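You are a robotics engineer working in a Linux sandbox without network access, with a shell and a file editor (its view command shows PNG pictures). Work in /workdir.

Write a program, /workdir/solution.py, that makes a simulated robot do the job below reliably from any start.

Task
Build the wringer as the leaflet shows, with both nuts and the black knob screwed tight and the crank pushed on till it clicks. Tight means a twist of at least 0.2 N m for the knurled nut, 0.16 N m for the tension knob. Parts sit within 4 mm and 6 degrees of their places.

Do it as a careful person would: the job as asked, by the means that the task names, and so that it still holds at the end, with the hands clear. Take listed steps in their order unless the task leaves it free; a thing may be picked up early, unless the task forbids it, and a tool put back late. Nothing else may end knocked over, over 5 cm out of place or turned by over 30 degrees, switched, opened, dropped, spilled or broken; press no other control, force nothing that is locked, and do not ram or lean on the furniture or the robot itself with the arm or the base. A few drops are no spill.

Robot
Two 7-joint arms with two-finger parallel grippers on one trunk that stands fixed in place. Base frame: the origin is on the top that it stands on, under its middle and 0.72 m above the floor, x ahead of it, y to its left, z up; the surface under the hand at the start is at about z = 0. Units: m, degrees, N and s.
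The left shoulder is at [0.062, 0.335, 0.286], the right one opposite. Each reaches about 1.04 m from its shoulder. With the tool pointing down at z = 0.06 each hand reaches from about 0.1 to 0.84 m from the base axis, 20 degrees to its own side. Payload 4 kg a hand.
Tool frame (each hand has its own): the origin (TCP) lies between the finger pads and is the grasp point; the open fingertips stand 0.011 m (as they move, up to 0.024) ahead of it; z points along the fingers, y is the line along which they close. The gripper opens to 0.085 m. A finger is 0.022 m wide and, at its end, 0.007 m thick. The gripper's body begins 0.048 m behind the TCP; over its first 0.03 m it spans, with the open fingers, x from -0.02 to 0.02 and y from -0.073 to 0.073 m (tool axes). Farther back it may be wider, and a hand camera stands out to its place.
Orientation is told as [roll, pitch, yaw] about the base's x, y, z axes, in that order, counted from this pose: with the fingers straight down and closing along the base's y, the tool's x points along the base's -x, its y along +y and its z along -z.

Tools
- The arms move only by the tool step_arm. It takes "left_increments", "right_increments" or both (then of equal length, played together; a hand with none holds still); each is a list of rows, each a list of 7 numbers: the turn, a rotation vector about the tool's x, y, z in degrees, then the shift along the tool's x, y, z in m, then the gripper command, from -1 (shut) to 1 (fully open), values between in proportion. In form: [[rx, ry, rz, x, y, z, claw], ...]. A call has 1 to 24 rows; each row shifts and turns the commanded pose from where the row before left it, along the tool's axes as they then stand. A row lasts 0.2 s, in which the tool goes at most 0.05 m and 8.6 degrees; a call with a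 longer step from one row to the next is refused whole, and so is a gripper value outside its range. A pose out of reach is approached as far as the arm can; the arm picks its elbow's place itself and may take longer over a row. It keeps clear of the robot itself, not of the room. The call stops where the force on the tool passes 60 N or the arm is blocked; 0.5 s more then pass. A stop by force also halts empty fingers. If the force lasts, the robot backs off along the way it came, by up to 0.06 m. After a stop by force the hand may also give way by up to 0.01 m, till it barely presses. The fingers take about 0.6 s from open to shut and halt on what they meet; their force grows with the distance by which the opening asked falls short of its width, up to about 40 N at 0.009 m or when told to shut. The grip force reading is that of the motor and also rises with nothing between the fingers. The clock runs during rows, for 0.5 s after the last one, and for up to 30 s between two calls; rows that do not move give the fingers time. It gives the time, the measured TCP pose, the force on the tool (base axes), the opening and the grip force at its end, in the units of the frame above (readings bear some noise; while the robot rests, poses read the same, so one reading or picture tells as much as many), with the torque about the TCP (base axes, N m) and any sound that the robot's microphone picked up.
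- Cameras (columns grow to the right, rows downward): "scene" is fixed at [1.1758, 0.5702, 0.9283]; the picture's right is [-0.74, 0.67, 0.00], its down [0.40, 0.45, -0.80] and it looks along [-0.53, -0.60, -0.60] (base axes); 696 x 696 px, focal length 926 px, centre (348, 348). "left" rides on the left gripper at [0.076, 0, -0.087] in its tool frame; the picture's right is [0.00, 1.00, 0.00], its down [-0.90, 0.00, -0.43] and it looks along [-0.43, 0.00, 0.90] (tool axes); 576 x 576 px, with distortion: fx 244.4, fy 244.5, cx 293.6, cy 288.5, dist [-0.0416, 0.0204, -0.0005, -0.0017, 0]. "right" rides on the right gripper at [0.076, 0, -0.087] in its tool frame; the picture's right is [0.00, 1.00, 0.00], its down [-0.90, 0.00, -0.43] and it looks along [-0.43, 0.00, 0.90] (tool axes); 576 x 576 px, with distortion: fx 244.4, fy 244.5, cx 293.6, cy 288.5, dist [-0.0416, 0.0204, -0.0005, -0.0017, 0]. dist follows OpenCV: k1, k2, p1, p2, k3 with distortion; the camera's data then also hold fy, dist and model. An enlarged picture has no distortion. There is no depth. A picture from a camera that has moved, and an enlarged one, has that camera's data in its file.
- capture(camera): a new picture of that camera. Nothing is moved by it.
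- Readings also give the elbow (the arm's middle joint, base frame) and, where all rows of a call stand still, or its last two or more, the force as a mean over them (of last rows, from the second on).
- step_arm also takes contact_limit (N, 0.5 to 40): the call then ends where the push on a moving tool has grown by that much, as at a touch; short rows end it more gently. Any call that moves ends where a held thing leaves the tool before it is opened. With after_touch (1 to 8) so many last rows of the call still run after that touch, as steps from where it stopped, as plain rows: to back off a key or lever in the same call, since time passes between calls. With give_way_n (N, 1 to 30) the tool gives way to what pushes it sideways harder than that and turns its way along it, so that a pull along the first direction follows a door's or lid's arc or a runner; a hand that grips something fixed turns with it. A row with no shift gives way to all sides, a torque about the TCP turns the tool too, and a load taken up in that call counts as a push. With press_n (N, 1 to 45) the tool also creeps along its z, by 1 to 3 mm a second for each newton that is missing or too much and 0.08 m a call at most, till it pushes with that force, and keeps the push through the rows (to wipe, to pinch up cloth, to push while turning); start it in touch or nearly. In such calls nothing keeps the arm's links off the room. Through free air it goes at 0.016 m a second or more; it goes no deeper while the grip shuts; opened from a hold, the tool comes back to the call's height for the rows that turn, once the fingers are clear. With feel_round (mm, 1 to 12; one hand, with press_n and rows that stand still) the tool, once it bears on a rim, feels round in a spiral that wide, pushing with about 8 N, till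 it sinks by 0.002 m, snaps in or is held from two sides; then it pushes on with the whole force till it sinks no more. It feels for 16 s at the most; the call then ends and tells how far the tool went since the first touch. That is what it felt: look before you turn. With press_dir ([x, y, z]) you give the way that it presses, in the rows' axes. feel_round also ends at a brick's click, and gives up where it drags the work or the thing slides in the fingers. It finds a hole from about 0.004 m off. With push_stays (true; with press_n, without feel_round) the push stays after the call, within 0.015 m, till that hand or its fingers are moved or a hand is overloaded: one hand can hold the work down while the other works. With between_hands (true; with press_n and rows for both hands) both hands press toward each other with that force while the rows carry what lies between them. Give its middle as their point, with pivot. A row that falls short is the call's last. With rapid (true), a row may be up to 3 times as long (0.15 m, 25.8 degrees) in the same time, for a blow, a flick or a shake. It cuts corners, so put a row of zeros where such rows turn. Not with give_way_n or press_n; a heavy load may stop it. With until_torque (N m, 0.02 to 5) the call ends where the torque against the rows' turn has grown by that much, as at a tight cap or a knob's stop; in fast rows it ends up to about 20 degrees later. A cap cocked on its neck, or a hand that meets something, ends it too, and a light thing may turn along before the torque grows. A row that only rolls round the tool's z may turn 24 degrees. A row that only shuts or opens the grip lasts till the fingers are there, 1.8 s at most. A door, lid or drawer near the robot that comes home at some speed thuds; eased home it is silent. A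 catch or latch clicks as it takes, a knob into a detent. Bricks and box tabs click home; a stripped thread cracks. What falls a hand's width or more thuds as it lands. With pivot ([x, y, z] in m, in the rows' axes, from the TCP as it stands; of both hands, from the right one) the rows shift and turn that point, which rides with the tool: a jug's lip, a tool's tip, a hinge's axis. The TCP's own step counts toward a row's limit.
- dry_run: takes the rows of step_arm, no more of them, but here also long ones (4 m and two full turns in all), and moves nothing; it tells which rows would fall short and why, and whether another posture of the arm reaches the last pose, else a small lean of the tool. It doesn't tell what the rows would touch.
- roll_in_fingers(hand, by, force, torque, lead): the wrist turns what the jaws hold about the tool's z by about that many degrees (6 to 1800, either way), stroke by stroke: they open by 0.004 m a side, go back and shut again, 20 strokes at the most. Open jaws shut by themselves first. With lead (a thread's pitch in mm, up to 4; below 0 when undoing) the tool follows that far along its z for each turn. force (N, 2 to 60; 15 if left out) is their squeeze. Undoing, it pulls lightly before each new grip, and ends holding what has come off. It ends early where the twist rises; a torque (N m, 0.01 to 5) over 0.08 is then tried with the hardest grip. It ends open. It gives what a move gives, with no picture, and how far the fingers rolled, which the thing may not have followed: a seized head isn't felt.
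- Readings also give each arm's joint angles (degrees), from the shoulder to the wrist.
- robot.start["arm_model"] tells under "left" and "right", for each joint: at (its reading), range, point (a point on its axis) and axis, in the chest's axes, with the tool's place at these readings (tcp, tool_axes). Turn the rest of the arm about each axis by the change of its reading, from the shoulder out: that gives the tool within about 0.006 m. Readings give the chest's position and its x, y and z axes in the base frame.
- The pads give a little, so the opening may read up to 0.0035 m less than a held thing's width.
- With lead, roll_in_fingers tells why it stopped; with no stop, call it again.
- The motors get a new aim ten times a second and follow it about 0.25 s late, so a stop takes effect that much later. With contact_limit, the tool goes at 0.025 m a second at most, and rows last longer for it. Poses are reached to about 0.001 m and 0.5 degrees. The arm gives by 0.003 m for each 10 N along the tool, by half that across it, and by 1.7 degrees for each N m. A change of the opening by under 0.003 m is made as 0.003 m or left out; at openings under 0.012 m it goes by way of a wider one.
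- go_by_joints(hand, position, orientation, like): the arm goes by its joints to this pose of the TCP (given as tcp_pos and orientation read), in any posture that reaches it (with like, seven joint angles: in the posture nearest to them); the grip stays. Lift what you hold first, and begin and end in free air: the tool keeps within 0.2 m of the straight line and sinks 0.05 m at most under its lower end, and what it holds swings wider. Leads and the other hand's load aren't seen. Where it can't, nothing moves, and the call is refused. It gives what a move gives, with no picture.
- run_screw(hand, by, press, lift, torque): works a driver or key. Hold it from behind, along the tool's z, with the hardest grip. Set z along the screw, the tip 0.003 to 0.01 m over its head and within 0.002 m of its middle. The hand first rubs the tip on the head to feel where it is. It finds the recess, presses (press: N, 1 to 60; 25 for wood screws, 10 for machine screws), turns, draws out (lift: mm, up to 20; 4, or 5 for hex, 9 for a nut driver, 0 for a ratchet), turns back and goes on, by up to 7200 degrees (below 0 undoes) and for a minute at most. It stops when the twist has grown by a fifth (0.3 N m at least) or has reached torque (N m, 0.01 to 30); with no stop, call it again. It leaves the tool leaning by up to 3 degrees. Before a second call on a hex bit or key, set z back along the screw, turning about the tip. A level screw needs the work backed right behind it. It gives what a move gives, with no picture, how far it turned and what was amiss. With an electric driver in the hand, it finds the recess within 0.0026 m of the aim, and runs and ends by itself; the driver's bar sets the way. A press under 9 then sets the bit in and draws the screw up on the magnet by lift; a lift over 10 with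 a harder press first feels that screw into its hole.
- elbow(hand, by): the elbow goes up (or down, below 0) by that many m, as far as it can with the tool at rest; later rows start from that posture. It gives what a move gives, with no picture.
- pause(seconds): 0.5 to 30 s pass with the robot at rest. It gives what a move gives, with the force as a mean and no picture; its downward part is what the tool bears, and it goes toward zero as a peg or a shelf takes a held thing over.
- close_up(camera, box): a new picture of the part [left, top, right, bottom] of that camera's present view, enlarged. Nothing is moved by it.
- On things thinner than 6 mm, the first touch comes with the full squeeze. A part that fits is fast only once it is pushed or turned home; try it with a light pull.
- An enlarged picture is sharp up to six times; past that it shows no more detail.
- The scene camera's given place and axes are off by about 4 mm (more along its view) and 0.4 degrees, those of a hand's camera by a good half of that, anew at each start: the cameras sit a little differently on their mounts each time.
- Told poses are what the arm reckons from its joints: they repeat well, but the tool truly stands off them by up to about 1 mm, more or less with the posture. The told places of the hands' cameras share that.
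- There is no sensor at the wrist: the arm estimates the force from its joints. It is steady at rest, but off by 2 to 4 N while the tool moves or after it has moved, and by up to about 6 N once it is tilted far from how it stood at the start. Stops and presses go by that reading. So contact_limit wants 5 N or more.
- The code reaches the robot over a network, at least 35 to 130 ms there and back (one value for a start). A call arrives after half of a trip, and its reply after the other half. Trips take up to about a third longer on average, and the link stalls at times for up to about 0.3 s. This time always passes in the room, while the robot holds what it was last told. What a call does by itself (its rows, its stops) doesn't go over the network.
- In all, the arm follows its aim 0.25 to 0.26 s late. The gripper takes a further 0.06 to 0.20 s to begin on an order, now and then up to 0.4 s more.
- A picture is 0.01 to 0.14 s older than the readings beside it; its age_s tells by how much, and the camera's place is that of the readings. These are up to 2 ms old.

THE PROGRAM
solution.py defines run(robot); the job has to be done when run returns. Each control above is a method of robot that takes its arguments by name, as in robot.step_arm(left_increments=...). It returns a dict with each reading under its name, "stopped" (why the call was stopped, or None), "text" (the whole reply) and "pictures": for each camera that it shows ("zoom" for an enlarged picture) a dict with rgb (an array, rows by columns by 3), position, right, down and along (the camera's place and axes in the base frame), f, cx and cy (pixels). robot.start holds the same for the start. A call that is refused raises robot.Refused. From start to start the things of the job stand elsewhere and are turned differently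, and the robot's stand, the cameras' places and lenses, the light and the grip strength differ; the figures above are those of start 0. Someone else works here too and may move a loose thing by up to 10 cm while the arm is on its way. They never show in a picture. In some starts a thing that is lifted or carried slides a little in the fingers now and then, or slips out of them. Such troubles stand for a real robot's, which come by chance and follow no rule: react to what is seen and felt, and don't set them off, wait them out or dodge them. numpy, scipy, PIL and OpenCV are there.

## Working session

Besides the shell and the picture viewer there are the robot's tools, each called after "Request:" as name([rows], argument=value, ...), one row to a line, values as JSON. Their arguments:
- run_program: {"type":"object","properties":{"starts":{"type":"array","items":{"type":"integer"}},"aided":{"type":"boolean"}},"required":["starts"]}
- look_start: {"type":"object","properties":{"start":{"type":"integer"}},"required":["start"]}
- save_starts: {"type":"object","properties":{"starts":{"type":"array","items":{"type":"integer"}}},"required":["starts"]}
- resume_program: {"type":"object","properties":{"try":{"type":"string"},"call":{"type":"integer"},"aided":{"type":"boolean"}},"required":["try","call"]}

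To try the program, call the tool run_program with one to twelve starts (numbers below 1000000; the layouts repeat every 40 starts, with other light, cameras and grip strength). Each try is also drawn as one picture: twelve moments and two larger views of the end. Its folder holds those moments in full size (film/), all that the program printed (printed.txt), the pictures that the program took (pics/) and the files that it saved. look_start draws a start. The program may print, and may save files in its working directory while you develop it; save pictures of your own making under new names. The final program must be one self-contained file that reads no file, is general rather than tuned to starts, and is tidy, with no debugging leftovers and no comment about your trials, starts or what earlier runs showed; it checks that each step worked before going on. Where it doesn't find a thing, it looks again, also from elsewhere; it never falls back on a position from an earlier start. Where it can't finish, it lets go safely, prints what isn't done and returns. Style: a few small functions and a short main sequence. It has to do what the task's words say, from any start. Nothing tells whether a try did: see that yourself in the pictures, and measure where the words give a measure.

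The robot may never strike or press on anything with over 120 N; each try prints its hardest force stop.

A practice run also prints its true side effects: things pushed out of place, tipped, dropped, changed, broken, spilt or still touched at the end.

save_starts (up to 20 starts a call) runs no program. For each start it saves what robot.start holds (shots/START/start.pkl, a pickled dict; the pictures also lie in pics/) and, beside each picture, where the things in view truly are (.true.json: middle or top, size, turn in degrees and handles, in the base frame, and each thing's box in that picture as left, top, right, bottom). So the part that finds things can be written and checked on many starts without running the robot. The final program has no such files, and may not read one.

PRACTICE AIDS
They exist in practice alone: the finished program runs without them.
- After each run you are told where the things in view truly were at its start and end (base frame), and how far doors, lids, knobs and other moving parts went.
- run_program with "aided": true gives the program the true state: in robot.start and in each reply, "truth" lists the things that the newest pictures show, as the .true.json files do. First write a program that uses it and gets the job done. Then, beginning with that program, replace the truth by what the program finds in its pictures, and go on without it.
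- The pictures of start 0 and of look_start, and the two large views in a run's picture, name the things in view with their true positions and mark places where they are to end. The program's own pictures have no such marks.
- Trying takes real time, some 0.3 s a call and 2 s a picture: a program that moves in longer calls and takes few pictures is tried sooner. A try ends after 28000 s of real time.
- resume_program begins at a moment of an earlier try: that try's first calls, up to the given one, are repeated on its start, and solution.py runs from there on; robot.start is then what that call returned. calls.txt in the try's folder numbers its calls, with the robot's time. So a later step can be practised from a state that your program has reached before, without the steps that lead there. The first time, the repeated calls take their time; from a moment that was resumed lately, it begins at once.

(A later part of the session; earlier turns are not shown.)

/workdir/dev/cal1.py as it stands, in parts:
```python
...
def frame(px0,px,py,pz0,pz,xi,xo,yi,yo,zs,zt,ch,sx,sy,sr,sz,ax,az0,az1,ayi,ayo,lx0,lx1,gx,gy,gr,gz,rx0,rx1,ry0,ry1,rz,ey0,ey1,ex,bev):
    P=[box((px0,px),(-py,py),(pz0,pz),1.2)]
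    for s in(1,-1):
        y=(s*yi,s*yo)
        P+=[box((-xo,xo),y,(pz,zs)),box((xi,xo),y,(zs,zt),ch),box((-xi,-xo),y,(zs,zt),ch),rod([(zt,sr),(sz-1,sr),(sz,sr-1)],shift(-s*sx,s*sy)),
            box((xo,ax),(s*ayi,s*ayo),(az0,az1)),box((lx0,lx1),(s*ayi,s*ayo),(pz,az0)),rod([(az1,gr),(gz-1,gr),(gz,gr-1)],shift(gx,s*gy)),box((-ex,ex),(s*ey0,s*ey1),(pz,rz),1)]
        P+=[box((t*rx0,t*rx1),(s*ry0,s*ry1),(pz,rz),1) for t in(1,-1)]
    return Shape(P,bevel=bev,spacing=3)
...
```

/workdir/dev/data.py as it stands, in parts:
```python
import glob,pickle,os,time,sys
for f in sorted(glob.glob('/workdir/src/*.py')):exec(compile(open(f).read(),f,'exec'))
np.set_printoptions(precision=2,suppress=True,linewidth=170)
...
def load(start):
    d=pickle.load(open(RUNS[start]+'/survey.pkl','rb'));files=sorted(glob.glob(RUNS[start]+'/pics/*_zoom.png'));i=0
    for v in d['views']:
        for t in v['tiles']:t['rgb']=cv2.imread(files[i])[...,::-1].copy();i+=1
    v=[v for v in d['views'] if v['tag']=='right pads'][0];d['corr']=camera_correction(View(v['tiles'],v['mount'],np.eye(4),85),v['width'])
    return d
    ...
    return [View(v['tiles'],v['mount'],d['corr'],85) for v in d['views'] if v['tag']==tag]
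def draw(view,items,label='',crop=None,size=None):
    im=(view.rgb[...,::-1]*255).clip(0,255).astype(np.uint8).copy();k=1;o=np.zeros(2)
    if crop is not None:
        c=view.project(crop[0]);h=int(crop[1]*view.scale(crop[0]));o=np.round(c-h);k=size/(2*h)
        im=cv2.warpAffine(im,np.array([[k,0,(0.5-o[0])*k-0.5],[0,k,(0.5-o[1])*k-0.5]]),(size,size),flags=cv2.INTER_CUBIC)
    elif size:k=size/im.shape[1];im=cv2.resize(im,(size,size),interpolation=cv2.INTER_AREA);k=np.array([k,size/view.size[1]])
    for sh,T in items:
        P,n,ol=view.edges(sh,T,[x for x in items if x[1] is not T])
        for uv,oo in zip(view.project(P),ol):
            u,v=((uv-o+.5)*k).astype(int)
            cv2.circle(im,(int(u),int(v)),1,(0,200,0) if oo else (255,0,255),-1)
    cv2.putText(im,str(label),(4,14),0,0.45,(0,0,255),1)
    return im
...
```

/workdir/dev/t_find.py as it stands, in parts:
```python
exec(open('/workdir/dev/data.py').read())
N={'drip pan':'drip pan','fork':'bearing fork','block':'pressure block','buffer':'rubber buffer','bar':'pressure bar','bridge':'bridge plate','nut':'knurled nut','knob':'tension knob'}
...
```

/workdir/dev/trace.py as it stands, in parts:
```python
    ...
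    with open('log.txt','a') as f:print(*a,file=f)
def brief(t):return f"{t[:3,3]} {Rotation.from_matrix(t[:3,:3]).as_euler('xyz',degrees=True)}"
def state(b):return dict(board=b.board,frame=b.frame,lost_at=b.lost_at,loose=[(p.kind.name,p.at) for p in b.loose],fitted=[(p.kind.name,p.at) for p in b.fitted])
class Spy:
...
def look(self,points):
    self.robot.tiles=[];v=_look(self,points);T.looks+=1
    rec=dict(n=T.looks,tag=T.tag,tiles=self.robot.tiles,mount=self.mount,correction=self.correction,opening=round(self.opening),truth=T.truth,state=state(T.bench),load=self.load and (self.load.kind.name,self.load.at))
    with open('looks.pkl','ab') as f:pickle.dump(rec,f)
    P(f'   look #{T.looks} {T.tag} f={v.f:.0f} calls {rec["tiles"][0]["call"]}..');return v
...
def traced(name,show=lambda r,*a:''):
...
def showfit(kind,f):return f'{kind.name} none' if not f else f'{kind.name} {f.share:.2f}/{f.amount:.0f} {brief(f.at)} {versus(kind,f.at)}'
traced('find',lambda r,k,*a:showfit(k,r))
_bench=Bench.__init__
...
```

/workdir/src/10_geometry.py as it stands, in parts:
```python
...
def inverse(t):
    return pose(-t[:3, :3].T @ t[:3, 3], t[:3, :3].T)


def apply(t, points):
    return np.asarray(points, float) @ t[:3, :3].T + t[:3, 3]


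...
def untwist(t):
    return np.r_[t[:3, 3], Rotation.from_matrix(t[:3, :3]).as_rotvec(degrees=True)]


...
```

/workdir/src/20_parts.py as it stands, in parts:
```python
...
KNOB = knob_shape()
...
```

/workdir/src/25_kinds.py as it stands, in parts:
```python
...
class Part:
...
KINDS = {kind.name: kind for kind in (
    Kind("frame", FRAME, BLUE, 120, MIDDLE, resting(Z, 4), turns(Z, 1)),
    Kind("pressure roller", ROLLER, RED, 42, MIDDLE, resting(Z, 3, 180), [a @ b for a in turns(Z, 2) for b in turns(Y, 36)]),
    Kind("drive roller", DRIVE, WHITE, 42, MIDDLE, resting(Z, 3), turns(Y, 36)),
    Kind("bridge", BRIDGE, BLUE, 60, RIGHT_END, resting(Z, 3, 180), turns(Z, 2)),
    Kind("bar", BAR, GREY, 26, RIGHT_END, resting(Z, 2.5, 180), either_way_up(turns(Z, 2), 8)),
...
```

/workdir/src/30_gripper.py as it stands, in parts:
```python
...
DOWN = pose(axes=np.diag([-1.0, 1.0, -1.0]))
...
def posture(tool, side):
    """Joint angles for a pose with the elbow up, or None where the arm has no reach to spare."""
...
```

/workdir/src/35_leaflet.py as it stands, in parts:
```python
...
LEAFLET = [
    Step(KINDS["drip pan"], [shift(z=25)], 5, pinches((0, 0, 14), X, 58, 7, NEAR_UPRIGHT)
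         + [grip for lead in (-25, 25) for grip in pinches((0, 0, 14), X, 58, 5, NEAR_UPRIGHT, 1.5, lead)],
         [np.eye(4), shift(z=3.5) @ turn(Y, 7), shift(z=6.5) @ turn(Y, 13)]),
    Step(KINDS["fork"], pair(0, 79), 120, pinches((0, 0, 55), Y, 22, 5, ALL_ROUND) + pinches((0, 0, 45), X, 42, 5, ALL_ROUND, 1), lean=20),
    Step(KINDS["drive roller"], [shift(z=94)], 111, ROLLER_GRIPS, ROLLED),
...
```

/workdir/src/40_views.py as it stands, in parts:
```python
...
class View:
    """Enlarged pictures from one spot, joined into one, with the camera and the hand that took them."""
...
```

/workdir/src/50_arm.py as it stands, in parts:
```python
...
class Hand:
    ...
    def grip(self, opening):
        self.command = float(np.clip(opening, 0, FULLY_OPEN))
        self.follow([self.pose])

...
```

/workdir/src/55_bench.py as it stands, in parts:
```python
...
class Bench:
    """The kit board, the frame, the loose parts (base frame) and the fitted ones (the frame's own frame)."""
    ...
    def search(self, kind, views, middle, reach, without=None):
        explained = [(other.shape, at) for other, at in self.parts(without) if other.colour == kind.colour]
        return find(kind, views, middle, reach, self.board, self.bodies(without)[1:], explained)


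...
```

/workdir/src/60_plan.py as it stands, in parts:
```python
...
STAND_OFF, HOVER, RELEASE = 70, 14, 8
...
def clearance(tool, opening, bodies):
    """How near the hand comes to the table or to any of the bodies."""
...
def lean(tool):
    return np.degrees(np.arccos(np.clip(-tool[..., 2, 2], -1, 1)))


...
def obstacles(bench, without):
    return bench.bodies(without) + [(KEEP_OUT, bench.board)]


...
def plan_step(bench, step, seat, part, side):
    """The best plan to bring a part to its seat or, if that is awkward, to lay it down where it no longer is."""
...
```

Request:
run_program(starts=[0,1,2,3,4,5,6,7,8,9], aided=true)

```text
start 0: the program ran to its end; ended at 39 s after 38 calls; force stops 0; side effects: none; picture: runs/016_start0/film.png
truly, at the start (base frame, m): drip pan middle [0.379, 0.106, 0.02], turned -2.0 degrees; drive roller middle [0.491, -0.321, 0.03], turned 180.0 degrees; pressure roller middle [0.564, -0.33, 0.03], turned 180.0 degrees; bearing fork middle [0.4, -0.115, 0.039], turned 90.0 degrees; pressure block middle [0.48, -0.12, 0.032], turned 90.0 degrees; rubber buffer middle [0.578, -0.148, 0.017], turned 39.0 degrees; bearing fork middle [0.341, -0.119, 0.039], turned -105.0 degrees; pressure block middle [0.353, -0.065, 0.032], turned 17.0 degrees; rubber buffer middle [0.542, -0.078, 0.017], turned -110.0 degrees; pressure bar middle [0.435, -0.545, 0.021], turned 180.0 degrees; bridge plate middle [0.468, -0.776, 0.015], turned -177.0 degrees; feed board middle [0.435, -0.623, 0.021], turned 180.0 degrees; knurled nut middle [0.541, 0.113, 0.013], turned -2.0 degrees; knurled nut middle [0.607, -0.069, 0.009], turned 33.0 degrees; tension knob middle [0.53, 0.032, 0.027], turned 97.0 degrees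; crank middle [0.311, -0.044, 0.049], turned -180.0 degrees
truly, at the end (base frame, m): drip pan middle [0.379, 0.106, 0.02], turned -2.0 degrees; drive roller middle [0.491, -0.321, 0.03], turned 180.0 degrees; pressure roller middle [0.564, -0.33, 0.03], turned 180.0 degrees; bearing fork middle [0.4, -0.115, 0.039], turned 90.0 degrees; pressure block middle [0.48, -0.12, 0.032], turned 90.0 degrees; rubber buffer middle [0.578, -0.148, 0.017], turned 39.0 degrees; bearing fork middle [0.341, -0.119, 0.039], turned -105.0 degrees; pressure block middle [0.353, -0.065, 0.032], turned 17.0 degrees; rubber buffer middle [0.542, -0.078, 0.017], turned -110.0 degrees; pressure bar middle [0.435, -0.545, 0.021], turned 180.0 degrees; bridge plate middle [0.468, -0.776, 0.015], turned -177.0 degrees; feed board middle [0.435, -0.623, 0.021], turned 180.0 degrees; knurled nut middle [0.541, 0.113, 0.013], turned -2.0 degrees; knurled nut middle [0.607, -0.069, 0.009], turned 33.0 degrees; tension knob middle [0.53, 0.032, 0.027], turned 97.0 degrees; crank middle [0.311, -0.044, 0.049], turned -180.0 degrees
missing []

start 1: the program ran to its end; ended at 37 s after 38 calls; force stops 0; side effects: none; picture: runs/016_start1/film.png
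truly, at the start (base frame, m): drip pan middle [0.335, 0.105, 0.021], turned -180.0 degrees; drive roller middle [0.441, -0.271, 0.03], turned 180.0 degrees; pressure roller middle [0.514, -0.28, 0.03], turned 180.0 degrees; bearing fork middle [0.269, -0.089, 0.039], turned -70.0 degrees; pressure block middle [0.396, -0.078, 0.032], turned -143.0 degrees; rubber buffer middle [0.543, -0.105, 0.017], turned -126.0 degrees; bearing fork middle [0.3, -0.029, 0.039], turned 7.0 degrees; pressure block middle [0.378, -0.006, 0.032], turned -120.0 degrees; rubber buffer middle [0.478, -0.03, 0.017], turned 63.0 degrees; pressure bar middle [0.385, -0.495, 0.021], turned -180.0 degrees; bridge plate middle [0.385, -0.665, 0.024], turned -180.0 degrees; feed board middle [0.385, -0.573, 0.021], turned -180.0 degrees; knurled nut middle [0.556, 0.027, 0.009], turned -6.0 degrees; knurled nut middle [0.553, 0.095, 0.011], turned 161.0 degrees; tension knob middle [0.491, 0.047, 0.027], turned 143.0 degrees; crank middle [0.261, 0.006, 0.049], turned -180.0 degrees
truly, at the end (base frame, m): drip pan middle [0.335, 0.105, 0.021], turned -180.0 degrees; drive roller middle [0.441, -0.271, 0.03], turned 180.0 degrees; pressure roller middle [0.514, -0.28, 0.03], turned 180.0 degrees; bearing fork middle [0.269, -0.089, 0.039], turned -70.0 degrees; pressure block middle [0.396, -0.078, 0.032], turned -143.0 degrees; rubber buffer middle [0.543, -0.105, 0.017], turned -126.0 degrees; bearing fork middle [0.3, -0.029, 0.039], turned 7.0 degrees; pressure block middle [0.378, -0.006, 0.032], turned -120.0 degrees; rubber buffer middle [0.478, -0.03, 0.017], turned 63.0 degrees; pressure bar middle [0.385, -0.495, 0.021], turned -180.0 degrees; bridge plate middle [0.385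, -0.665, 0.024], turned -180.0 degrees; feed board middle [0.385, -0.573, 0.021], turned -180.0 degrees; knurled nut middle [0.556, 0.027, 0.009], turned -6.0 degrees; knurled nut middle [0.553, 0.095, 0.011], turned 161.0 degrees; tension knob middle [0.491, 0.047, 0.027], turned 143.0 degrees; crank middle [0.261, 0.006, 0.049], turned -180.0 degrees
missing []

start 2: the program ran to its end; ended at 41 s after 38 calls; force stops 0; side effects: none; picture: runs/016_start2/film.png
truly, at the start (base frame, m): drip pan middle [0.435, 0.005, 0.021], turned 180.0 degrees; drive roller middle [0.541, -0.371, 0.03], turned 180.0 degrees; pressure roller middle [0.614, -0.38, 0.03], turned 180.0 degrees; bearing fork middle [0.395, -0.194, 0.039], turned -131.0 degrees; pressure block middle [0.468, -0.168, 0.032], turned 160.0 degrees; rubber buffer middle [0.476, -0.109, 0.017], turned 21.0 degrees; bearing fork middle [0.415, -0.103, 0.039], turned 37.0 degrees; pressure block middle [0.634, -0.147, 0.032], turned 117.0 degrees; rubber buffer middle [0.656, -0.096, 0.012], turned -133.0 degrees; pressure bar middle [0.485, -0.595, 0.021], turned 180.0 degrees; bridge plate middle [0.485, -0.765, 0.024], turned 180.0 degrees; feed board middle [0.485, -0.673, 0.021], turned 180.0 degrees; knurled nut middle [0.34, -0.17, 0.017], turned -60.0 degrees; knurled nut middle [0.575, 0.007, 0.017], turned 90.0 degrees; tension knob middle [0.59, -0.066, 0.027], turned -30.0 degrees; crank middle [0.361, -0.094, 0.049], turned -180.0 degrees
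truly, at the end (base frame, m): drip pan middle [0.435, 0.005, 0.021], turned 180.0 degrees; drive roller middle [0.541, -0.371, 0.03], turned 180.0 degrees; pressure roller middle [0.614, -0.38, 0.03], turned 180.0 degrees; bearing fork middle [0.395, -0.194, 0.039], turned -131.0 degrees; pressure block middle [0.468, -0.168, 0.032], turned 160.0 degrees; rubber buffer middle [0.476, -0.109, 0.017], turned 21.0 degrees; bearing fork middle [0.415, -0.103, 0.039], turned 37.0 degrees; pressure block middle [0.634, -0.147, 0.032], turned 117.0 degrees; rubber buffer middle [0.656, -0.096, 0.012], turned -133.0 degrees; pressure bar middle [0.485, -0.595, 0.021], turned 180.0 degrees; bridge plate middle [0.485, -0.765, 0.024], turned 180.0 degrees; feed board middle [0.485, -0.673, 0.021], turned 180.0 degrees; knurled nut middle [0.34, -0.17, 0.017], turned -60.0 degrees; knurled nut middle [0.575, 0.007, 0.017], turned 90.0 degrees; tension knob middle [0.59, -0.066, 0.027], turned -30.0 degrees; crank middle [0.361, -0.094, 0.049], turned -180.0 degrees
missing []

start 3: the program ran to its end; ended at 43 s after 38 calls; force stops 0; side effects: none; picture: runs/016_start3/film.png
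truly, at the start (base frame, m): drip pan middle [0.385, 0.055, 0.021], turned 180.0 degrees; drive roller middle [0.491, -0.321, 0.03], turned 180.0 degrees; pressure roller middle [0.564, -0.33, 0.03], turned 180.0 degrees; bearing fork middle [0.4, -0.115, 0.039], turned 90.0 degrees; pressure block middle [0.48, -0.12, 0.032], turned 90.0 degrees; rubber buffer middle [0.537, -0.116, 0.017], turned 111.0 degrees; bearing fork middle [0.332, -0.128, 0.039], turned 89.0 degrees; pressure block middle [0.594, -0.073, 0.032], turned 38.0 degrees; rubber buffer middle [0.58, -0.162, 0.017], turned 170.0 degrees; pressure bar middle [0.435, -0.545, 0.021], turned 180.0 degrees; bridge plate middle [0.41, -0.742, 0.024], turned 171.0 degrees; feed board middle [0.435, -0.623, 0.021], turned 180.0 degrees; knurled nut middle [0.609, -0.002, 0.013], turned -87.0 degrees; knurled nut middle [0.537, 0.023, 0.017], turned -79.0 degrees; tension knob middle [0.448, -0.01, 0.026], turned 144.0 degrees; crank middle [0.311, -0.044, 0.049], turned -180.0 degrees
truly, at the end (base frame, m): drip pan middle [0.385, 0.055, 0.021], turned 180.0 degrees; drive roller middle [0.491, -0.321, 0.03], turned 180.0 degrees; pressure roller middle [0.564, -0.33, 0.03], turned 180.0 degrees; bearing fork middle [0.4, -0.115, 0.039], turned 90.0 degrees; pressure block middle [0.48, -0.12, 0.032], turned 90.0 degrees; rubber buffer middle [0.537, -0.116, 0.017], turned 111.0 degrees; bearing fork middle [0.332, -0.128, 0.039], turned 89.0 degrees; pressure block middle [0.594, -0.073, 0.032], turned 38.0 degrees; rubber buffer middle [0.58, -0.162, 0.017], turned 170.0 degrees; pressure bar middle [0.435, -0.545, 0.021], turned 180.0 degrees; bridge plate middle [0.41, -0.742, 0.024],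 turned 171.0 degrees; feed board middle [0.435, -0.623, 0.021], turned 180.0 degrees; knurled nut middle [0.609, -0.002, 0.013], turned -87.0 degrees; knurled nut middle [0.537, 0.023, 0.017], turned -79.0 degrees; tension knob middle [0.448, -0.01, 0.026], turned 144.0 degrees; crank middle [0.311, -0.044, 0.049], turned -180.0 degrees
missing []

start 4: the program ran to its end; ended at 42 s after 38 calls; force stops 0; side effects: none; picture: runs/016_start4/film.png
truly, at the start (base frame, m): drip pan middle [0.385, 0.055, 0.021], turned 180.0 degrees; drive roller middle [0.491, -0.321, 0.03], turned 180.0 degrees; pressure roller middle [0.564, -0.33, 0.03], turned 180.0 degrees; bearing fork middle [0.348, -0.133, 0.039], turned -25.0 degrees; pressure block middle [0.402, -0.125, 0.032], turned -72.0 degrees; rubber buffer middle [0.555, -0.14, 0.017], turned 63.0 degrees; bearing fork middle [0.41, -0.064, 0.039], turned -104.0 degrees; pressure block middle [0.511, -0.067, 0.032], turned 163.0 degrees; rubber buffer middle [0.606, -0.112, 0.012], turned 89.0 degrees; pressure bar middle [0.435, -0.545, 0.021], turned 180.0 degrees; bridge plate middle [0.435, -0.715, 0.024], turned 180.0 degrees; feed board middle [0.435, -0.623, 0.021], turned 180.0 degrees; knurled nut middle [0.605, -0.052, 0.009], turned 144.0 degrees; knurled nut middle [0.558, 0.013, 0.017], turned -158.0 degrees; tension knob middle [0.593, 0.149, 0.012], turned 113.0 degrees; crank middle [0.311, -0.044, 0.049], turned -180.0 degrees
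truly, at the end (base frame, m): drip pan middle [0.385, 0.055, 0.021], turned 180.0 degrees; drive roller middle [0.491, -0.321, 0.03], turned 180.0 degrees; pressure roller middle [0.564, -0.33, 0.03], turned 180.0 degrees; bearing fork middle [0.348, -0.133, 0.039], turned -25.0 degrees; pressure block middle [0.402, -0.125, 0.032], turned -72.0 degrees; rubber buffer middle [0.555, -0.14, 0.017], turned 63.0 degrees; bearing fork middle [0.41, -0.064, 0.039], turned -104.0 degrees; pressure block middle [0.511, -0.067, 0.032], turned 163.0 degrees; rubber buffer middle [0.606, -0.112, 0.012], turned 89.0 degrees; pressure bar middle [0.435, -0.545, 0.021], turned 180.0 degrees; bridge plate middle [0.435, -0.715, 0.024], turned 180.0 degrees; feed board middle [0.435, -0.623, 0.021], turned 180.0 degrees; knurled nut middle [0.605, -0.052, 0.009], turned 144.0 degrees; knurled nut middle [0.558, 0.013, 0.017], turned -158.0 degrees; tension knob middle [0.593, 0.149, 0.012], turned 113.0 degrees; crank middle [0.311, -0.044, 0.049], turned -180.0 degrees
missing []

start 5: the program ran to its end; ended at 42 s after 38 calls; force stops 0; side effects: none; picture: runs/016_start5/film.png
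truly, at the start (base frame, m): drip pan middle [0.435, 0.105, 0.021], turned -180.0 degrees; drive roller middle [0.541, -0.271, 0.03], turned 180.0 degrees; pressure roller middle [0.614, -0.28, 0.03], turned 180.0 degrees; bearing fork middle [0.62, -0.007, 0.039], turned -57.0 degrees; pressure block middle [0.408, -0.025, 0.032], turned -107.0 degrees; rubber buffer middle [0.477, -0.017, 0.017], turned -43.0 degrees; bearing fork middle [0.44, -0.103, 0.039], turned -83.0 degrees; pressure block middle [0.53, -0.015, 0.032], turned 90.0 degrees; rubber buffer middle [0.622, -0.084, 0.017], turned 64.0 degrees; pressure bar middle [0.485, -0.495, 0.021], turned 180.0 degrees; bridge plate middle [0.485, -0.665, 0.024], turned -180.0 degrees; feed board middle [0.485, -0.573, 0.021], turned 180.0 degrees; knurled nut middle [0.461, 0.044, 0.017], turned -52.0 degrees; knurled nut middle [0.66, 0.061, 0.008], turned -18.0 degrees; tension knob middle [0.621, 0.146, 0.027], turned 165.0 degrees; crank middle [0.361, 0.006, 0.049], turned -180.0 degrees
truly, at the end (base frame, m): drip pan middle [0.435, 0.105, 0.021], turned -180.0 degrees; drive roller middle [0.541, -0.271, 0.03], turned 180.0 degrees; pressure roller middle [0.614, -0.28, 0.03], turned 180.0 degrees; bearing fork middle [0.62, -0.007, 0.039], turned -57.0 degrees; pressure block middle [0.408, -0.025, 0.032], turned -107.0 degrees; rubber buffer middle [0.477, -0.017, 0.017], turned -43.0 degrees; bearing fork middle [0.44, -0.103, 0.039], turned -83.0 degrees; pressure block middle [0.53, -0.015, 0.032], turned 90.0 degrees; rubber buffer middle [0.622, -0.084, 0.017], turned 64.0 degrees; pressure bar middle [0.485, -0.495, 0.021], turned 180.0 degrees; bridge plate middle [0.485, -0.665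, 0.024], turned -180.0 degrees; feed board middle [0.485, -0.573, 0.021], turned 180.0 degrees; knurled nut middle [0.461, 0.044, 0.017], turned -52.0 degrees; knurled nut middle [0.66, 0.061, 0.008], turned -18.0 degrees; tension knob middle [0.621, 0.146, 0.027], turned 165.0 degrees; crank middle [0.361, 0.006, 0.049], turned -180.0 degrees
missing []

start 6: the program ran to its end; ended at 37 s after 38 calls; force stops 0; side effects: none; picture: runs/016_start6/film.png
truly, at the start (base frame, m): drip pan middle [0.481, 0.092, 0.021], turned -136.0 degrees; drive roller middle [0.541, -0.321, 0.03], turned 180.0 degrees; pressure roller middle [0.614, -0.33, 0.03], turned 180.0 degrees; bearing fork middle [0.45, -0.115, 0.039], turned 90.0 degrees; pressure block middle [0.53, -0.12, 0.032], turned 90.0 degrees; rubber buffer middle [0.478, -0.153, 0.017], turned 89.0 degrees; bearing fork middle [0.366, -0.139, 0.039], turned -146.0 degrees; pressure block middle [0.547, -0.048, 0.032], turned 112.0 degrees; rubber buffer middle [0.632, -0.071, 0.017], turned -41.0 degrees; pressure bar middle [0.485, -0.545, 0.021], turned 180.0 degrees; bridge plate middle [0.485, -0.715, 0.024], turned 180.0 degrees; feed board middle [0.485, -0.623, 0.021], turned 180.0 degrees; knurled nut middle [0.61, -0.01, 0.017], turned 90.0 degrees; knurled nut middle [0.657, 0.015, 0.009], turned 150.0 degrees; tension knob middle [0.648, 0.077, 0.018], turned 142.0 degrees; crank middle [0.361, -0.044, 0.049], turned -180.0 degrees
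truly, at the end (base frame, m): drip pan middle [0.481, 0.092, 0.021], turned -136.0 degrees; drive roller middle [0.541, -0.321, 0.03], turned 180.0 degrees; pressure roller middle [0.614, -0.33, 0.03], turned 180.0 degrees; bearing fork middle [0.45, -0.115, 0.039], turned 90.0 degrees; pressure block middle [0.53, -0.12, 0.032], turned 90.0 degrees; rubber buffer middle [0.478, -0.153, 0.017], turned 89.0 degrees; bearing fork middle [0.366, -0.139, 0.039], turned -146.0 degrees; pressure block middle [0.547, -0.048, 0.032], turned 112.0 degrees; rubber buffer middle [0.632, -0.071, 0.017], turned -41.0 degrees; pressure bar middle [0.485, -0.545, 0.021], turned 180.0 degrees; bridge plate middle [0.485, -0.715, 0.024], turned 180.0 degrees; feed board middle [0.485, -0.623, 0.021], turned 180.0 degrees; knurled nut middle [0.61, -0.01, 0.017], turned 90.0 degrees; knurled nut middle [0.657, 0.015, 0.009], turned 150.0 degrees; tension knob middle [0.648, 0.077, 0.018], turned 142.0 degrees; crank middle [0.361, -0.044, 0.049], turned -180.0 degrees
missing []

start 7: the program ran to its end; ended at 42 s after 38 calls; force stops 0; side effects: none; picture: runs/016_start7/film.png
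truly, at the start (base frame, m): drip pan middle [0.385, 0.055, 0.021], turned 180.0 degrees; drive roller middle [0.491, -0.321, 0.03], turned 180.0 degrees; pressure roller middle [0.564, -0.33, 0.03], turned 180.0 degrees; bearing fork middle [0.341, -0.13, 0.039], turned 96.0 degrees; pressure block middle [0.502, -0.116, 0.032], turned -147.0 degrees; rubber buffer middle [0.56, -0.152, 0.017], turned 104.0 degrees; bearing fork middle [0.407, -0.131, 0.039], turned 178.0 degrees; pressure block middle [0.372, -0.07, 0.032], turned 14.0 degrees; rubber buffer middle [0.605, -0.086, 0.013], turned 96.0 degrees; pressure bar middle [0.435, -0.545, 0.021], turned 180.0 degrees; bridge plate middle [0.435, -0.715, 0.024], turned 180.0 degrees; feed board middle [0.435, -0.623, 0.021], turned 180.0 degrees; knurled nut middle [0.572, 0.044, 0.017], turned -87.0 degrees; knurled nut middle [0.582, 0.112, 0.009], turned 72.0 degrees; tension knob middle [0.503, -0.005, 0.036], turned 90.0 degrees; crank middle [0.311, -0.044, 0.049], turned -180.0 degrees
truly, at the end (base frame, m): drip pan middle [0.385, 0.055, 0.021], turned 180.0 degrees; drive roller middle [0.491, -0.321, 0.03], turned 180.0 degrees; pressure roller middle [0.564, -0.33, 0.03], turned 180.0 degrees; bearing fork middle [0.341, -0.13, 0.039], turned 96.0 degrees; pressure block middle [0.502, -0.116, 0.032], turned -147.0 degrees; rubber buffer middle [0.56, -0.152, 0.017], turned 104.0 degrees; bearing fork middle [0.407, -0.131, 0.039], turned 178.0 degrees; pressure block middle [0.372, -0.07, 0.032], turned 14.0 degrees; rubber buffer middle [0.605, -0.086, 0.013], turned 96.0 degrees; pressure bar middle [0.435, -0.545, 0.021], turned 180.0 degrees; bridge plate middle [0.435, -0.715,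 0.024], turned 180.0 degrees; feed board middle [0.435, -0.623, 0.021], turned 180.0 degrees; knurled nut middle [0.572, 0.044, 0.017], turned -87.0 degrees; knurled nut middle [0.582, 0.112, 0.009], turned 72.0 degrees; tension knob middle [0.503, -0.005, 0.036], turned 90.0 degrees; crank middle [0.311, -0.044, 0.049], turned -180.0 degrees
missing []

start 8: the program ran to its end; ended at 40 s after 38 calls; force stops 0; side effects: none; picture: runs/016_start8/film.png
truly, at the start (base frame, m): drip pan middle [0.412, 0.113, 0.02], turned 72.0 degrees; drive roller middle [0.491, -0.321, 0.03], turned 180.0 degrees; pressure roller middle [0.564, -0.33, 0.03], turned 180.0 degrees; bearing fork middle [0.319, -0.146, 0.039], turned -150.0 degrees; pressure block middle [0.379, -0.144, 0.032], turned 117.0 degrees; rubber buffer middle [0.531, -0.13, 0.017], turned 84.0 degrees; bearing fork middle [0.557, -0.06, 0.039], turned -107.0 degrees; pressure block middle [0.48, -0.065, 0.032], turned 90.0 degrees; rubber buffer middle [0.481, -0.107, 0.017], turned 96.0 degrees; pressure bar middle [0.435, -0.545, 0.021], turned 180.0 degrees; bridge plate middle [0.402, -0.75, 0.023], turned 15.0 degrees; feed board middle [0.435, -0.623, 0.021], turned 180.0 degrees; knurled nut middle [0.605, 0.021, 0.01], turned 10.0 degrees; knurled nut middle [0.318, 0.056, 0.017], turned 177.0 degrees; tension knob middle [0.509, 0.072, 0.027], turned -179.0 degrees; crank middle [0.311, -0.044, 0.049], turned -180.0 degrees
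truly, at the end (base frame, m): drip pan middle [0.412, 0.113, 0.02], turned 72.0 degrees; drive roller middle [0.491, -0.321, 0.03], turned 180.0 degrees; pressure roller middle [0.564, -0.33, 0.03], turned 180.0 degrees; bearing fork middle [0.319, -0.146, 0.039], turned -150.0 degrees; pressure block middle [0.379, -0.144, 0.032], turned 117.0 degrees; rubber buffer middle [0.531, -0.13, 0.017], turned 84.0 degrees; bearing fork middle [0.557, -0.06, 0.039], turned -107.0 degrees; pressure block middle [0.48, -0.065, 0.032], turned 90.0 degrees; rubber buffer middle [0.481, -0.107, 0.017], turned 96.0 degrees; pressure bar middle [0.435, -0.545, 0.021], turned 180.0 degrees; bridge plate middle [0.402, -0.75, 0.023], turned 15.0 degrees; feed board middle [0.435, -0.623, 0.021], turned 180.0 degrees; knurled nut middle [0.605, 0.021, 0.01], turned 10.0 degrees; knurled nut middle [0.318, 0.056, 0.017], turned 177.0 degrees; tension knob middle [0.509, 0.072, 0.027], turned -179.0 degrees; crank middle [0.311, -0.044, 0.049], turned -180.0 degrees
missing []

start 9: the program ran to its end; ended at 44 s after 38 calls; force stops 0; side effects: none; picture: runs/016_start9/film.png
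truly, at the start (base frame, m): drip pan middle [0.351, 0.161, 0.019], turned 6.0 degrees; drive roller middle [0.441, -0.271, 0.03], turned 180.0 degrees; pressure roller middle [0.514, -0.28, 0.03], turned 180.0 degrees; bearing fork middle [0.361, -0.099, 0.039], turned -95.0 degrees; pressure block middle [0.43, -0.07, 0.032], turned 90.0 degrees; rubber buffer middle [0.533, -0.095, 0.017], turned 4.0 degrees; bearing fork middle [0.35, -0.005, 0.039], turned 90.0 degrees; pressure block middle [0.455, -0.026, 0.032], turned -77.0 degrees; rubber buffer middle [0.529, -0.05, 0.017], turned -177.0 degrees; pressure bar middle [0.385, -0.495, 0.021], turned 180.0 degrees; bridge plate middle [0.386, -0.706, 0.021], turned 4.0 degrees; feed board middle [0.385, -0.573, 0.021], turned 180.0 degrees; knurled nut middle [0.33, 0.064, 0.017], turned 137.0 degrees; knurled nut middle [0.517, 0.079, 0.017], turned -174.0 degrees; tension knob middle [0.485, 0.128, 0.027], turned -94.0 degrees; crank middle [0.261, 0.006, 0.049], turned -180.0 degrees
truly, at the end (base frame, m): drip pan middle [0.351, 0.161, 0.019], turned 6.0 degrees; drive roller middle [0.441, -0.271, 0.03], turned 180.0 degrees; pressure roller middle [0.514, -0.28, 0.03], turned 180.0 degrees; bearing fork middle [0.361, -0.099, 0.039], turned -95.0 degrees; pressure block middle [0.43, -0.07, 0.032], turned 90.0 degrees; rubber buffer middle [0.533, -0.095, 0.017], turned 4.0 degrees; bearing fork middle [0.35, -0.005, 0.039], turned 90.0 degrees; pressure block middle [0.455, -0.026, 0.032], turned -77.0 degrees; rubber buffer middle [0.529, -0.05, 0.017], turned -177.0 degrees; pressure bar middle [0.385, -0.495, 0.021], turned 180.0 degrees; bridge plate middle [0.386, -0.706, 0.021], turned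 4.0 degrees; feed board middle [0.385, -0.573, 0.021], turned 180.0 degrees; knurled nut middle [0.33, 0.064, 0.017], turned 137.0 degrees; knurled nut middle [0.517, 0.079, 0.017], turned -174.0 degrees; tension knob middle [0.485, 0.128, 0.027], turned -94.0 degrees; crank middle [0.261, 0.006, 0.049], turned -180.0 degrees
missing []
```

```bash
cd /workdir && head -22 runs/016_start0/log.txt | cut -c1-260; cat > dev/finds.py <<'E'
import sys,re,glob
for f in sorted(glob.glob(f'/workdir/runs/{sys.argv[1]}_start*/log.txt'),key=lambda f:int(re.search(r'start(\d+)',f)[1])):
    out=[];cpu=0
    for l in open(f):
        m=re.match(r'  find \(([\d.]+)s\) ([a-z ]+) (none|([\d.]+)/\d+ .*?(err\[(.*)\] tilt ([\d.]+)/(\d+))?\s*$)',l)
        if not m:continue
        cpu+=float(m[1])
        if m[3]=='none':out.append(m[2]+' NONE');continue
        e=sum(float(x)**2 for x in m[6].split())**.5 if m[6] else 0;t,tt=(float(m[7]),float(m[8])) if m[6] else (0,0)
        if m[2]=='buffer':t,tt=min(t,180-t),min(tt,180-tt)
        if 'roller' in m[2] or m[2]=='crank':t=tt
        if float(m[4])<0.58 or e>6 or abs(t-tt)>5:out.append(f'{m[2]} {m[4]} e{e:.0f} t{t:.0f}/{tt:.0f}')
    print(f.split('/')[-2],f'{cpu:.0f}s',' | '.join(out))
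E
python3 dev/finds.py 016
```

```text
   [1] 1.2 step_ l [3] p[542.8  29.7 379.9] o[-0.1, 0.0, 0.0] F[-1.0, -0.6, -0.2] w85.1 j7 141.8   
   [2] 1.9 step_ r [1] p[ 370.2 -273.9  379.8] o[0.1, -0.1, 0.0] F[-0.2, -0.3, -0.9] w85.1 j7 133.4   
   [3] 7.9 go_by l {} p[300.4 520.  349.9] o[-0.2, -0.1, 180.0] F[0.2, 0.0, -0.1] w85.1 j7 38.2   
   [4] 14.5 go_by r {} p[ 356.2 -361.8  388. ] o[-8.1, 4.6, 179.0] F[-0.6, -0.9, 0.8] w85.1 j7 15.3   
   look #1  f=901 calls 5..
   [9] 16.7 step_ r [6] p[ 356.3 -361.8  388. ] o[-8.4, 4.3, 179.0] F[-0.2, -0.8, 1.1] w85.1 j7 15.5   
   look #2  f=510 calls 10..
   [14] 19.3 step_ r [8] p[ 349.2 -249.5  386.8] o[8.1, 5.5, -179.1] F[0.5, 0.3, -0.6] w85.1 j7 -23.3   
   look #3  f=505 calls 15..
  find (2.4s) frame 0.73/97 [ 349.9 -328.9   -0.8] [0.1 0.1 0.1] 
  find (0.5s) pressure roller 0.77/64 [ 564.5 -328.6   28.5] [   0.    -1.2 -180. ] err[ 0.5  1.4 -1.5] tilt 1.2/90
  find (1.3s) drive roller 0.78/68 [ 491.1 -328.7   29.2] [0.1 3.1 0.1] err[ 0.1  1.3 -0.8] tilt 3.1/90
   [19] 27.2 step_ r [14] p[ 404.2 -619.3  326.1] o[7.5, -1.1, -179.1] F[0.4, 0.8, -0.4] w85.1 j7 36.4   
   look #4  f=717 calls 20..
   [24] 29.7 step_ r [8] p[ 332.6 -699.5  310. ] o[-7.5, 11.7, 178.3] F[1.1, 0.0, 0.3] w85.1 j7 67.3   
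   look #5  f=798 calls 25..
  find (0.4s) bridge 0.85/63 [ 468.4 -773.     9.3] [ -0.3 -15.3  93. ] err[0.4 1.1 1. ] tilt 15.3/17
  find (0.7s) bar 0.71/53 [ 435.4 -544.3   17.3] [-0.   2.4 90.1] err[0.4 0.9 0.3] tilt 2.4/0
  find (0.7s) feed board 0.81/56 [ 435.5 -621.8   16.6] [  0.2   0.2 -89.9] err[ 0.5  1.2 -0.4] tilt 0.3/0
   [29] 36.5 step_ r [20] p[418.5 -30.1 325.3] o[-7.3, -1.5, 179.4] F[0.5, -0.2, -0.3] w85.1 j7 -46.0   
   look #6  f=706 calls 30..
   [34] 39.0 step_ r [8] p[346.4  50.6 310.4] o[7.5, 11.5, -178.7] F[0.9, -0.7, -0.6] w85.1 j7 -73.9   
016_start0 19s knob 0.57 e3 t97/90
016_start1 16s 
016_start2 18s 
016_start3 28s pressure roller 0.56 e1 t90/90 | bridge 0.57 e3 t4/0 | drip pan 0.67 e4 t8/0 | nut 0.66 e2 t6/0
016_start4 21s knob 0.48 e1 t69/68
016_start5 20s drip pan 0.71 e6 t4/0 | nut 0.66 e2 t8/0
016_start6 15s 
016_start7 18s knob 0.72 e3 t9/0
016_start8 15s 
016_start9 22s nut 0.86 e1 t6/0
```

```bash
cd /workdir && cat > dev/lib.py <<'E'
import glob,pickle,os,time,sys,re
for f in sorted(glob.glob('/workdir/src/*.py')):exec(compile(open(f).read(),f,'exec'))
np.set_printoptions(precision=1,suppress=True,linewidth=200)
cv2.setNumThreads(1)
_d=open('/workdir/dev/data.py').read();exec(_d[_d.index('def draw'):])
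_d=open('/workdir/dev/trace.py').read();exec(_d[_d.index('NAMES='):_d.index("traced('find'")]);exec(_d[_d.index('def brief'):_d.index('def state')])
class T:truth=[]
def bench_of(s):
    b=Bench();b.board,b.frame,b.lost_at=s['board'],s['frame'],s['lost_at']
    b.loose=[Part(KINDS[n],a) for n,a in s['loose']];b.fitted=[Part(KINDS[n],a) for n,a in s['fitted']];return b
def looks(run):
    out={};d=f'/workdir/runs/{run}';files=sorted(glob.glob(d+'/pics/*_zoom.png'),key=lambda p:int(os.path.basename(p).split('_')[0]));i=0
    with open(d+'/looks.pkl','rb') as f:
        while True:
            try:r=pickle.load(f)
            except EOFError:break
            r['files']=files[i:i+len(r['tiles'])];i+=len(r['tiles']);out[r['n']]=r
    return out
def view_of(r):
    return View([t|{'rgb':cv2.imread(f)[...,::-1].copy()} for t,f in zip(r['tiles'],r['files'])],r['mount'],r['correction'],r['opening'])
E
cat > dev/t_plan.py <<'E'
exec(open('/workdir/dev/lib.py').read())
def one(d):
    b=bench_of(pickle.load(open(d+'/bench.pkl','rb')));out=d.split('_')[-1]+':';t0=time.time()
    for step in LEAFLET:
        for seat in step.seats:
            for n in range(3):
                t=time.time();p=min((plan_step(b,step,seat,q,-1) for q in b.loose if q.kind is step.kind),key=lambda p:p.cost);t=time.time()-t
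                if p.cost==np.inf:out+=f' **{step.kind.name} NONE';q=[q for q in b.loose if q.kind is step.kind][0];b.loose.remove(q);b.fitted.append(Part(step.kind,seat));break
                out+=f" {'' if p.seats else 'RELAY-'}{step.kind.name[:5]} {p.cost:.1f}({lean(p.tool):.0f}/{lean(b.frame@p.goal@p.grip.at):.0f})"+(f'[{t:.0f}s]' if t>2 else '')
                if p.seats:b.loose.remove(p.part);b.fitted.append(Part(step.kind,seat));break
                p.part.at=b.frame@p.goal
    print(out,f'{time.time()-t0:.0f}s',flush=True)
import multiprocessing as mp
mp.Pool(2).map(one,sorted(sum((glob.glob(f'/workdir/runs/{a}') for a in sys.argv[1:]),[])),1)
E
export OPENBLAS_NUM_THREADS=1; time python3 dev/t_plan.py '016_start[0-5]'
```

```text
start1: drip  2.1(11/10) RELAY-fork 12.5(0/0) fork 4.3(0/0) fork 7.5(15/15) drive 0.4(2/0) press 0.4(0/0) block 1.7(0/0) block 1.7(15/15) buffe 0.0(1/0) buffe 0.1(1/0) bar 0.2(2/0) bridg 0.2(2/0) nut 1.7(17/0)[4s] nut 8.3(25/30) knob 11.6(42/45) feed  4.0(18/30) **crank NONE 8s
start0: drip  1.0(15/0) fork 4.0(0/0) fork 4.1(0/0) drive 0.6(3/0) press 0.6(1/0) block 1.5(0/0) RELAY-block 10.0(0/0) block 1.7(15/15) buffe 0.0(2/0) buffe 0.0(1/0) bar 0.3(2/0) bridg 2.0(15/0) nut 1.0(16/0)[3s] RELAY-nut 20.8(4/0)[2s] nut 12.3(45/45) **knob NONE feed  4.0(18/30) **crank NONE 9s
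start2: drip  2.1(10/10) fork 4.3(0/0) fork 5.8(0/0) drive 0.5(0/0) press 0.5(3/0) block 1.5(0/0) block 1.6(0/0) buffe 0.0(0/0) RELAY-buffe 9.7(13/20) buffe 0.0(0/0) bar 0.2(0/0) bridg 0.2(2/0) nut 0.0(1/0) nut 0.1(5/0) RELAY-knob 19.8(4/0) knob 11.1(45/45) feed  4.0(18/30) crank 19.8(55/55) 6s
start4: drip  2.1(10/10) fork 4.0(0/0) fork 4.1(0/0) drive 0.6(1/0) press 0.6(2/0) block 1.5(0/0) block 1.6(0/0) buffe 0.3(1/0) buffe 2.3(16/15) bar 0.4(2/0) bridg 0.3(2/0) nut 0.0(2/0) nut 2.5(13/15) knob 9.3(41/30) feed  3.9(17/30) **crank NONE 6s
start3: drip  2.3(13/10) fork 4.0(0/0) fork 4.4(0/0) drive 0.6(3/0) press 0.6(3/0) block 1.5(1/0) block 1.7(15/15) buffe 1.0(1/0)[3s] buffe 1.2(0/0) bar 1.1(10/10) bridg 0.4(4/0) nut 0.1(6/0)[2s] RELAY-nut 19.3(5/0)[2s] nut 12.0(45/45) RELAY-knob 19.8(1/0) knob 12.4(45/45) feed  3.0(10/26) **crank NONE 12s
start5: drip  2.3(11/10) fork 4.0(0/0) fork 9.8(0/0) drive 0.5(4/0) press 0.5(4/0) block 1.5(1/0) block 1.6(0/0) buffe 0.4(1/0) buffe 0.5(1/0)[2s] bar 0.2(3/0) bridg 0.2(1/0) nut 0.3(2/10) nut 1.0(11/10) RELAY-knob 21.6(16/15) knob 12.3(45/45) feed  4.0(18/30) crank 20.4(45/45) 7s
real	0m27.394s
user	0m48.488s
sys	0m0.072s
```

```bash
cd /workdir && cat > /tmp/dbg.py <<'E'
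exec(open('/workdir/dev/lib.py').read())
b=bench_of(pickle.load(open('/workdir/runs/016_start0/bench.pkl','rb')))
names={id(v):k for k,v in globals().items() if isinstance(v,Shape)}
def why(tool,w,bodies):
    return [(names[id(s)],round(clearance(tool,w,[(s,a)]),1)) for s,a in bodies if clearance(tool,w,[(s,a)])<min(4,clearance(tool,w,[])-1e-6)]
S={s.kind.name:s for s in LEAFLET}
p=[q for q in b.loose if q.kind.name=='crank'][0];print(brief(inverse(b.board)@p.at))
for g in S['crank'].grips:
    t=p.at@g.at;print('crank',lean(t),posture(t,-1),why(t,38,obstacles(b,None)),why(t,21,obstacles(b,p)))
p=[q for q in b.loose if q.kind.name=='knob'][0];print(brief(inverse(b.board)@p.at),apply(p.at,KNOB.corners)[:,2].min())
b.loose=[p]
for g in S['knob'].grips:
  for tw in p.kind.twins:
    t=p.at@tw@g.at
    if lean(t)<50 and posture(t,-1) is not None and -10<untwist(g.at@DOWN)[3:].max()<1000 and lean(g.at)<100:print('knob',g.width,round(lean(t)),round(lean(g.at)),why(t,g.width+9,obstacles(b,None)),why(t,g.width,obstacles(b,p)))
b.loose=[]
for s in LEAFLET:
    for seat in s.seats:
        g=[g for g in s.grips if lean(seat@s.leeway[0]@g.at)<(1 if s.kind.name not in('crank','feed board') else 56)][0]
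        t=b.frame@seat@s.leeway[0]@g.at;print(s.kind.name,why(t,g.width,obstacles(b,None)),why(t,g.width+RELEASE,obstacles(b,None)));b.fitted.append(Part(s.kind,seat))
E
python3 /tmp/dbg.py
```

```text
[-38.1 244.7  77.6] [ 0.3  0.5 -0.3]
crank 54.66183070704043 None [] []
crank 44.66253965957398 None [] []
crank 34.66355650905219 [  60.    45.9    0.    92.8   16.7   73.2 -159.6] [] []
[175.8 385.3  30.9] [-155.4   82.8  127. ] 8.398027846036825
knob 35 39 75 [('BOARD', np.float64(-3.1)), ('STAND', np.float64(1.3))] [('BOARD', np.float64(-1.5)), ('STAND', np.float64(1.6))]
knob 35 34 75 [('BOARD', np.float64(-0.7)), ('STAND', np.float64(-8.5))] [('BOARD', np.float64(0.4)), ('STAND', np.float64(-6.6))]
knob 35 48 60 [('BOARD', np.float64(-4.4)), ('STAND', np.float64(0.0))] [('BOARD', np.float64(-2.9)), ('STAND', np.float64(1.5))]
knob 35 48 60 [('BOARD', np.float64(-4.4)), ('STAND', np.float64(0.0))] [('BOARD', np.float64(-2.9)), ('STAND', np.float64(1.5))]
knob 35 48 60 [('BOARD', np.float64(-4.4)), ('STAND', np.float64(0.0))] [('BOARD', np.float64(-2.9)), ('STAND', np.float64(1.5))]
knob 35 45 60 [('BOARD', np.float64(-2.3)), ('STAND', np.float64(-7.1))] [('BOARD', np.float64(-1.1)), ('STAND', np.float64(-10.4))]
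knob 35 39 75 [('BOARD', np.float64(-3.1)), ('STAND', np.float64(1.3))] [('BOARD', np.float64(-1.5)), ('STAND', np.float64(1.6))]
knob 35 34 75 [('BOARD', np.float64(-0.7)), ('STAND', np.float64(-8.5))] [('BOARD', np.float64(0.4)), ('STAND', np.float64(-6.6))]
knob 35 39 75 [('BOARD', np.float64(-3.1)), ('STAND', np.float64(1.3))] [('BOARD', np.float64(-1.5)), ('STAND', np.float64(1.6))]
knob 35 34 75 [('BOARD', np.float64(-0.7)), ('STAND', np.float64(-8.5))] [('BOARD', np.float64(0.4)), ('STAND', np.float64(-6.6))]
knob 35 28 90 [('BOARD', np.float64(0.4)), ('STAND', np.float64(-5.6))] [('BOARD', np.float64(1.4)), ('STAND', np.float64(-3.8))]
knob 38 7 90 [('STAND', np.float64(-4.3))] [('STAND', np.float64(-2.9))]
knob 38 7 90 [('STAND', np.float64(-4.3))] [('STAND', np.float64(-2.9))]
knob 38 22 75 [('STAND', np.float64(-4.9))] [('STAND', np.float64(-4.0))]
knob 38 22 75 [('STAND', np.float64(-4.9))] [('STAND', np.float64(-4.0))]
knob 38 37 60 [('STAND', np.float64(-6.0))] [('STAND', np.float64(-5.5))]
knob 38 37 60 [('STAND', np.float64(-6.0))] [('STAND', np.float64(-5.5))]
knob 38 37 60 [('STAND', np.float64(-6.0))] [('STAND', np.float64(-5.5))]
knob 38 37 60 [('STAND', np.float64(-6.0))] [('STAND', np.float64(-5.5))]
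knob 38 22 75 [('STAND', np.float64(-4.9))] [('STAND', np.float64(-4.0))]
knob 38 22 75 [('STAND', np.float64(-4.9))] [('STAND', np.float64(-4.0))]
knob 38 7 90 [('STAND', np.float64(-4.3))] [('STAND', np.float64(-2.9))]
knob 38 7 90 [('STAND', np.float64(-4.3))] [('STAND', np.float64(-2.9))]
drip pan [] []
fork [('FRAME', np.float64(0.0))] [('FRAME', np.float64(0.0))]
fork [('FRAME', np.float64(0.0))] [('FRAME', np.float64(0.0))]
drive roller [] []
pressure roller [] []
block [('FRAME', np.float64(1.6))] [('FRAME', np.float64(1.6)), ('ROLLER', np.float64(3.2))]
block [('FRAME', np.float64(1.6))] [('FRAME', np.float64(1.6)), ('ROLLER', np.float64(3.2))]
buffer [('BLOCK', np.float64(3.9))] []
buffer [('BLOCK', np.float64(3.9))] []
bar [] []
bridge [] []
nut [] []
nut [] []
knob [] []
feed board [] [('BRIDGE', np.float64(3.6))]
crank [] [('FORK', np.float64(3.9))]
```

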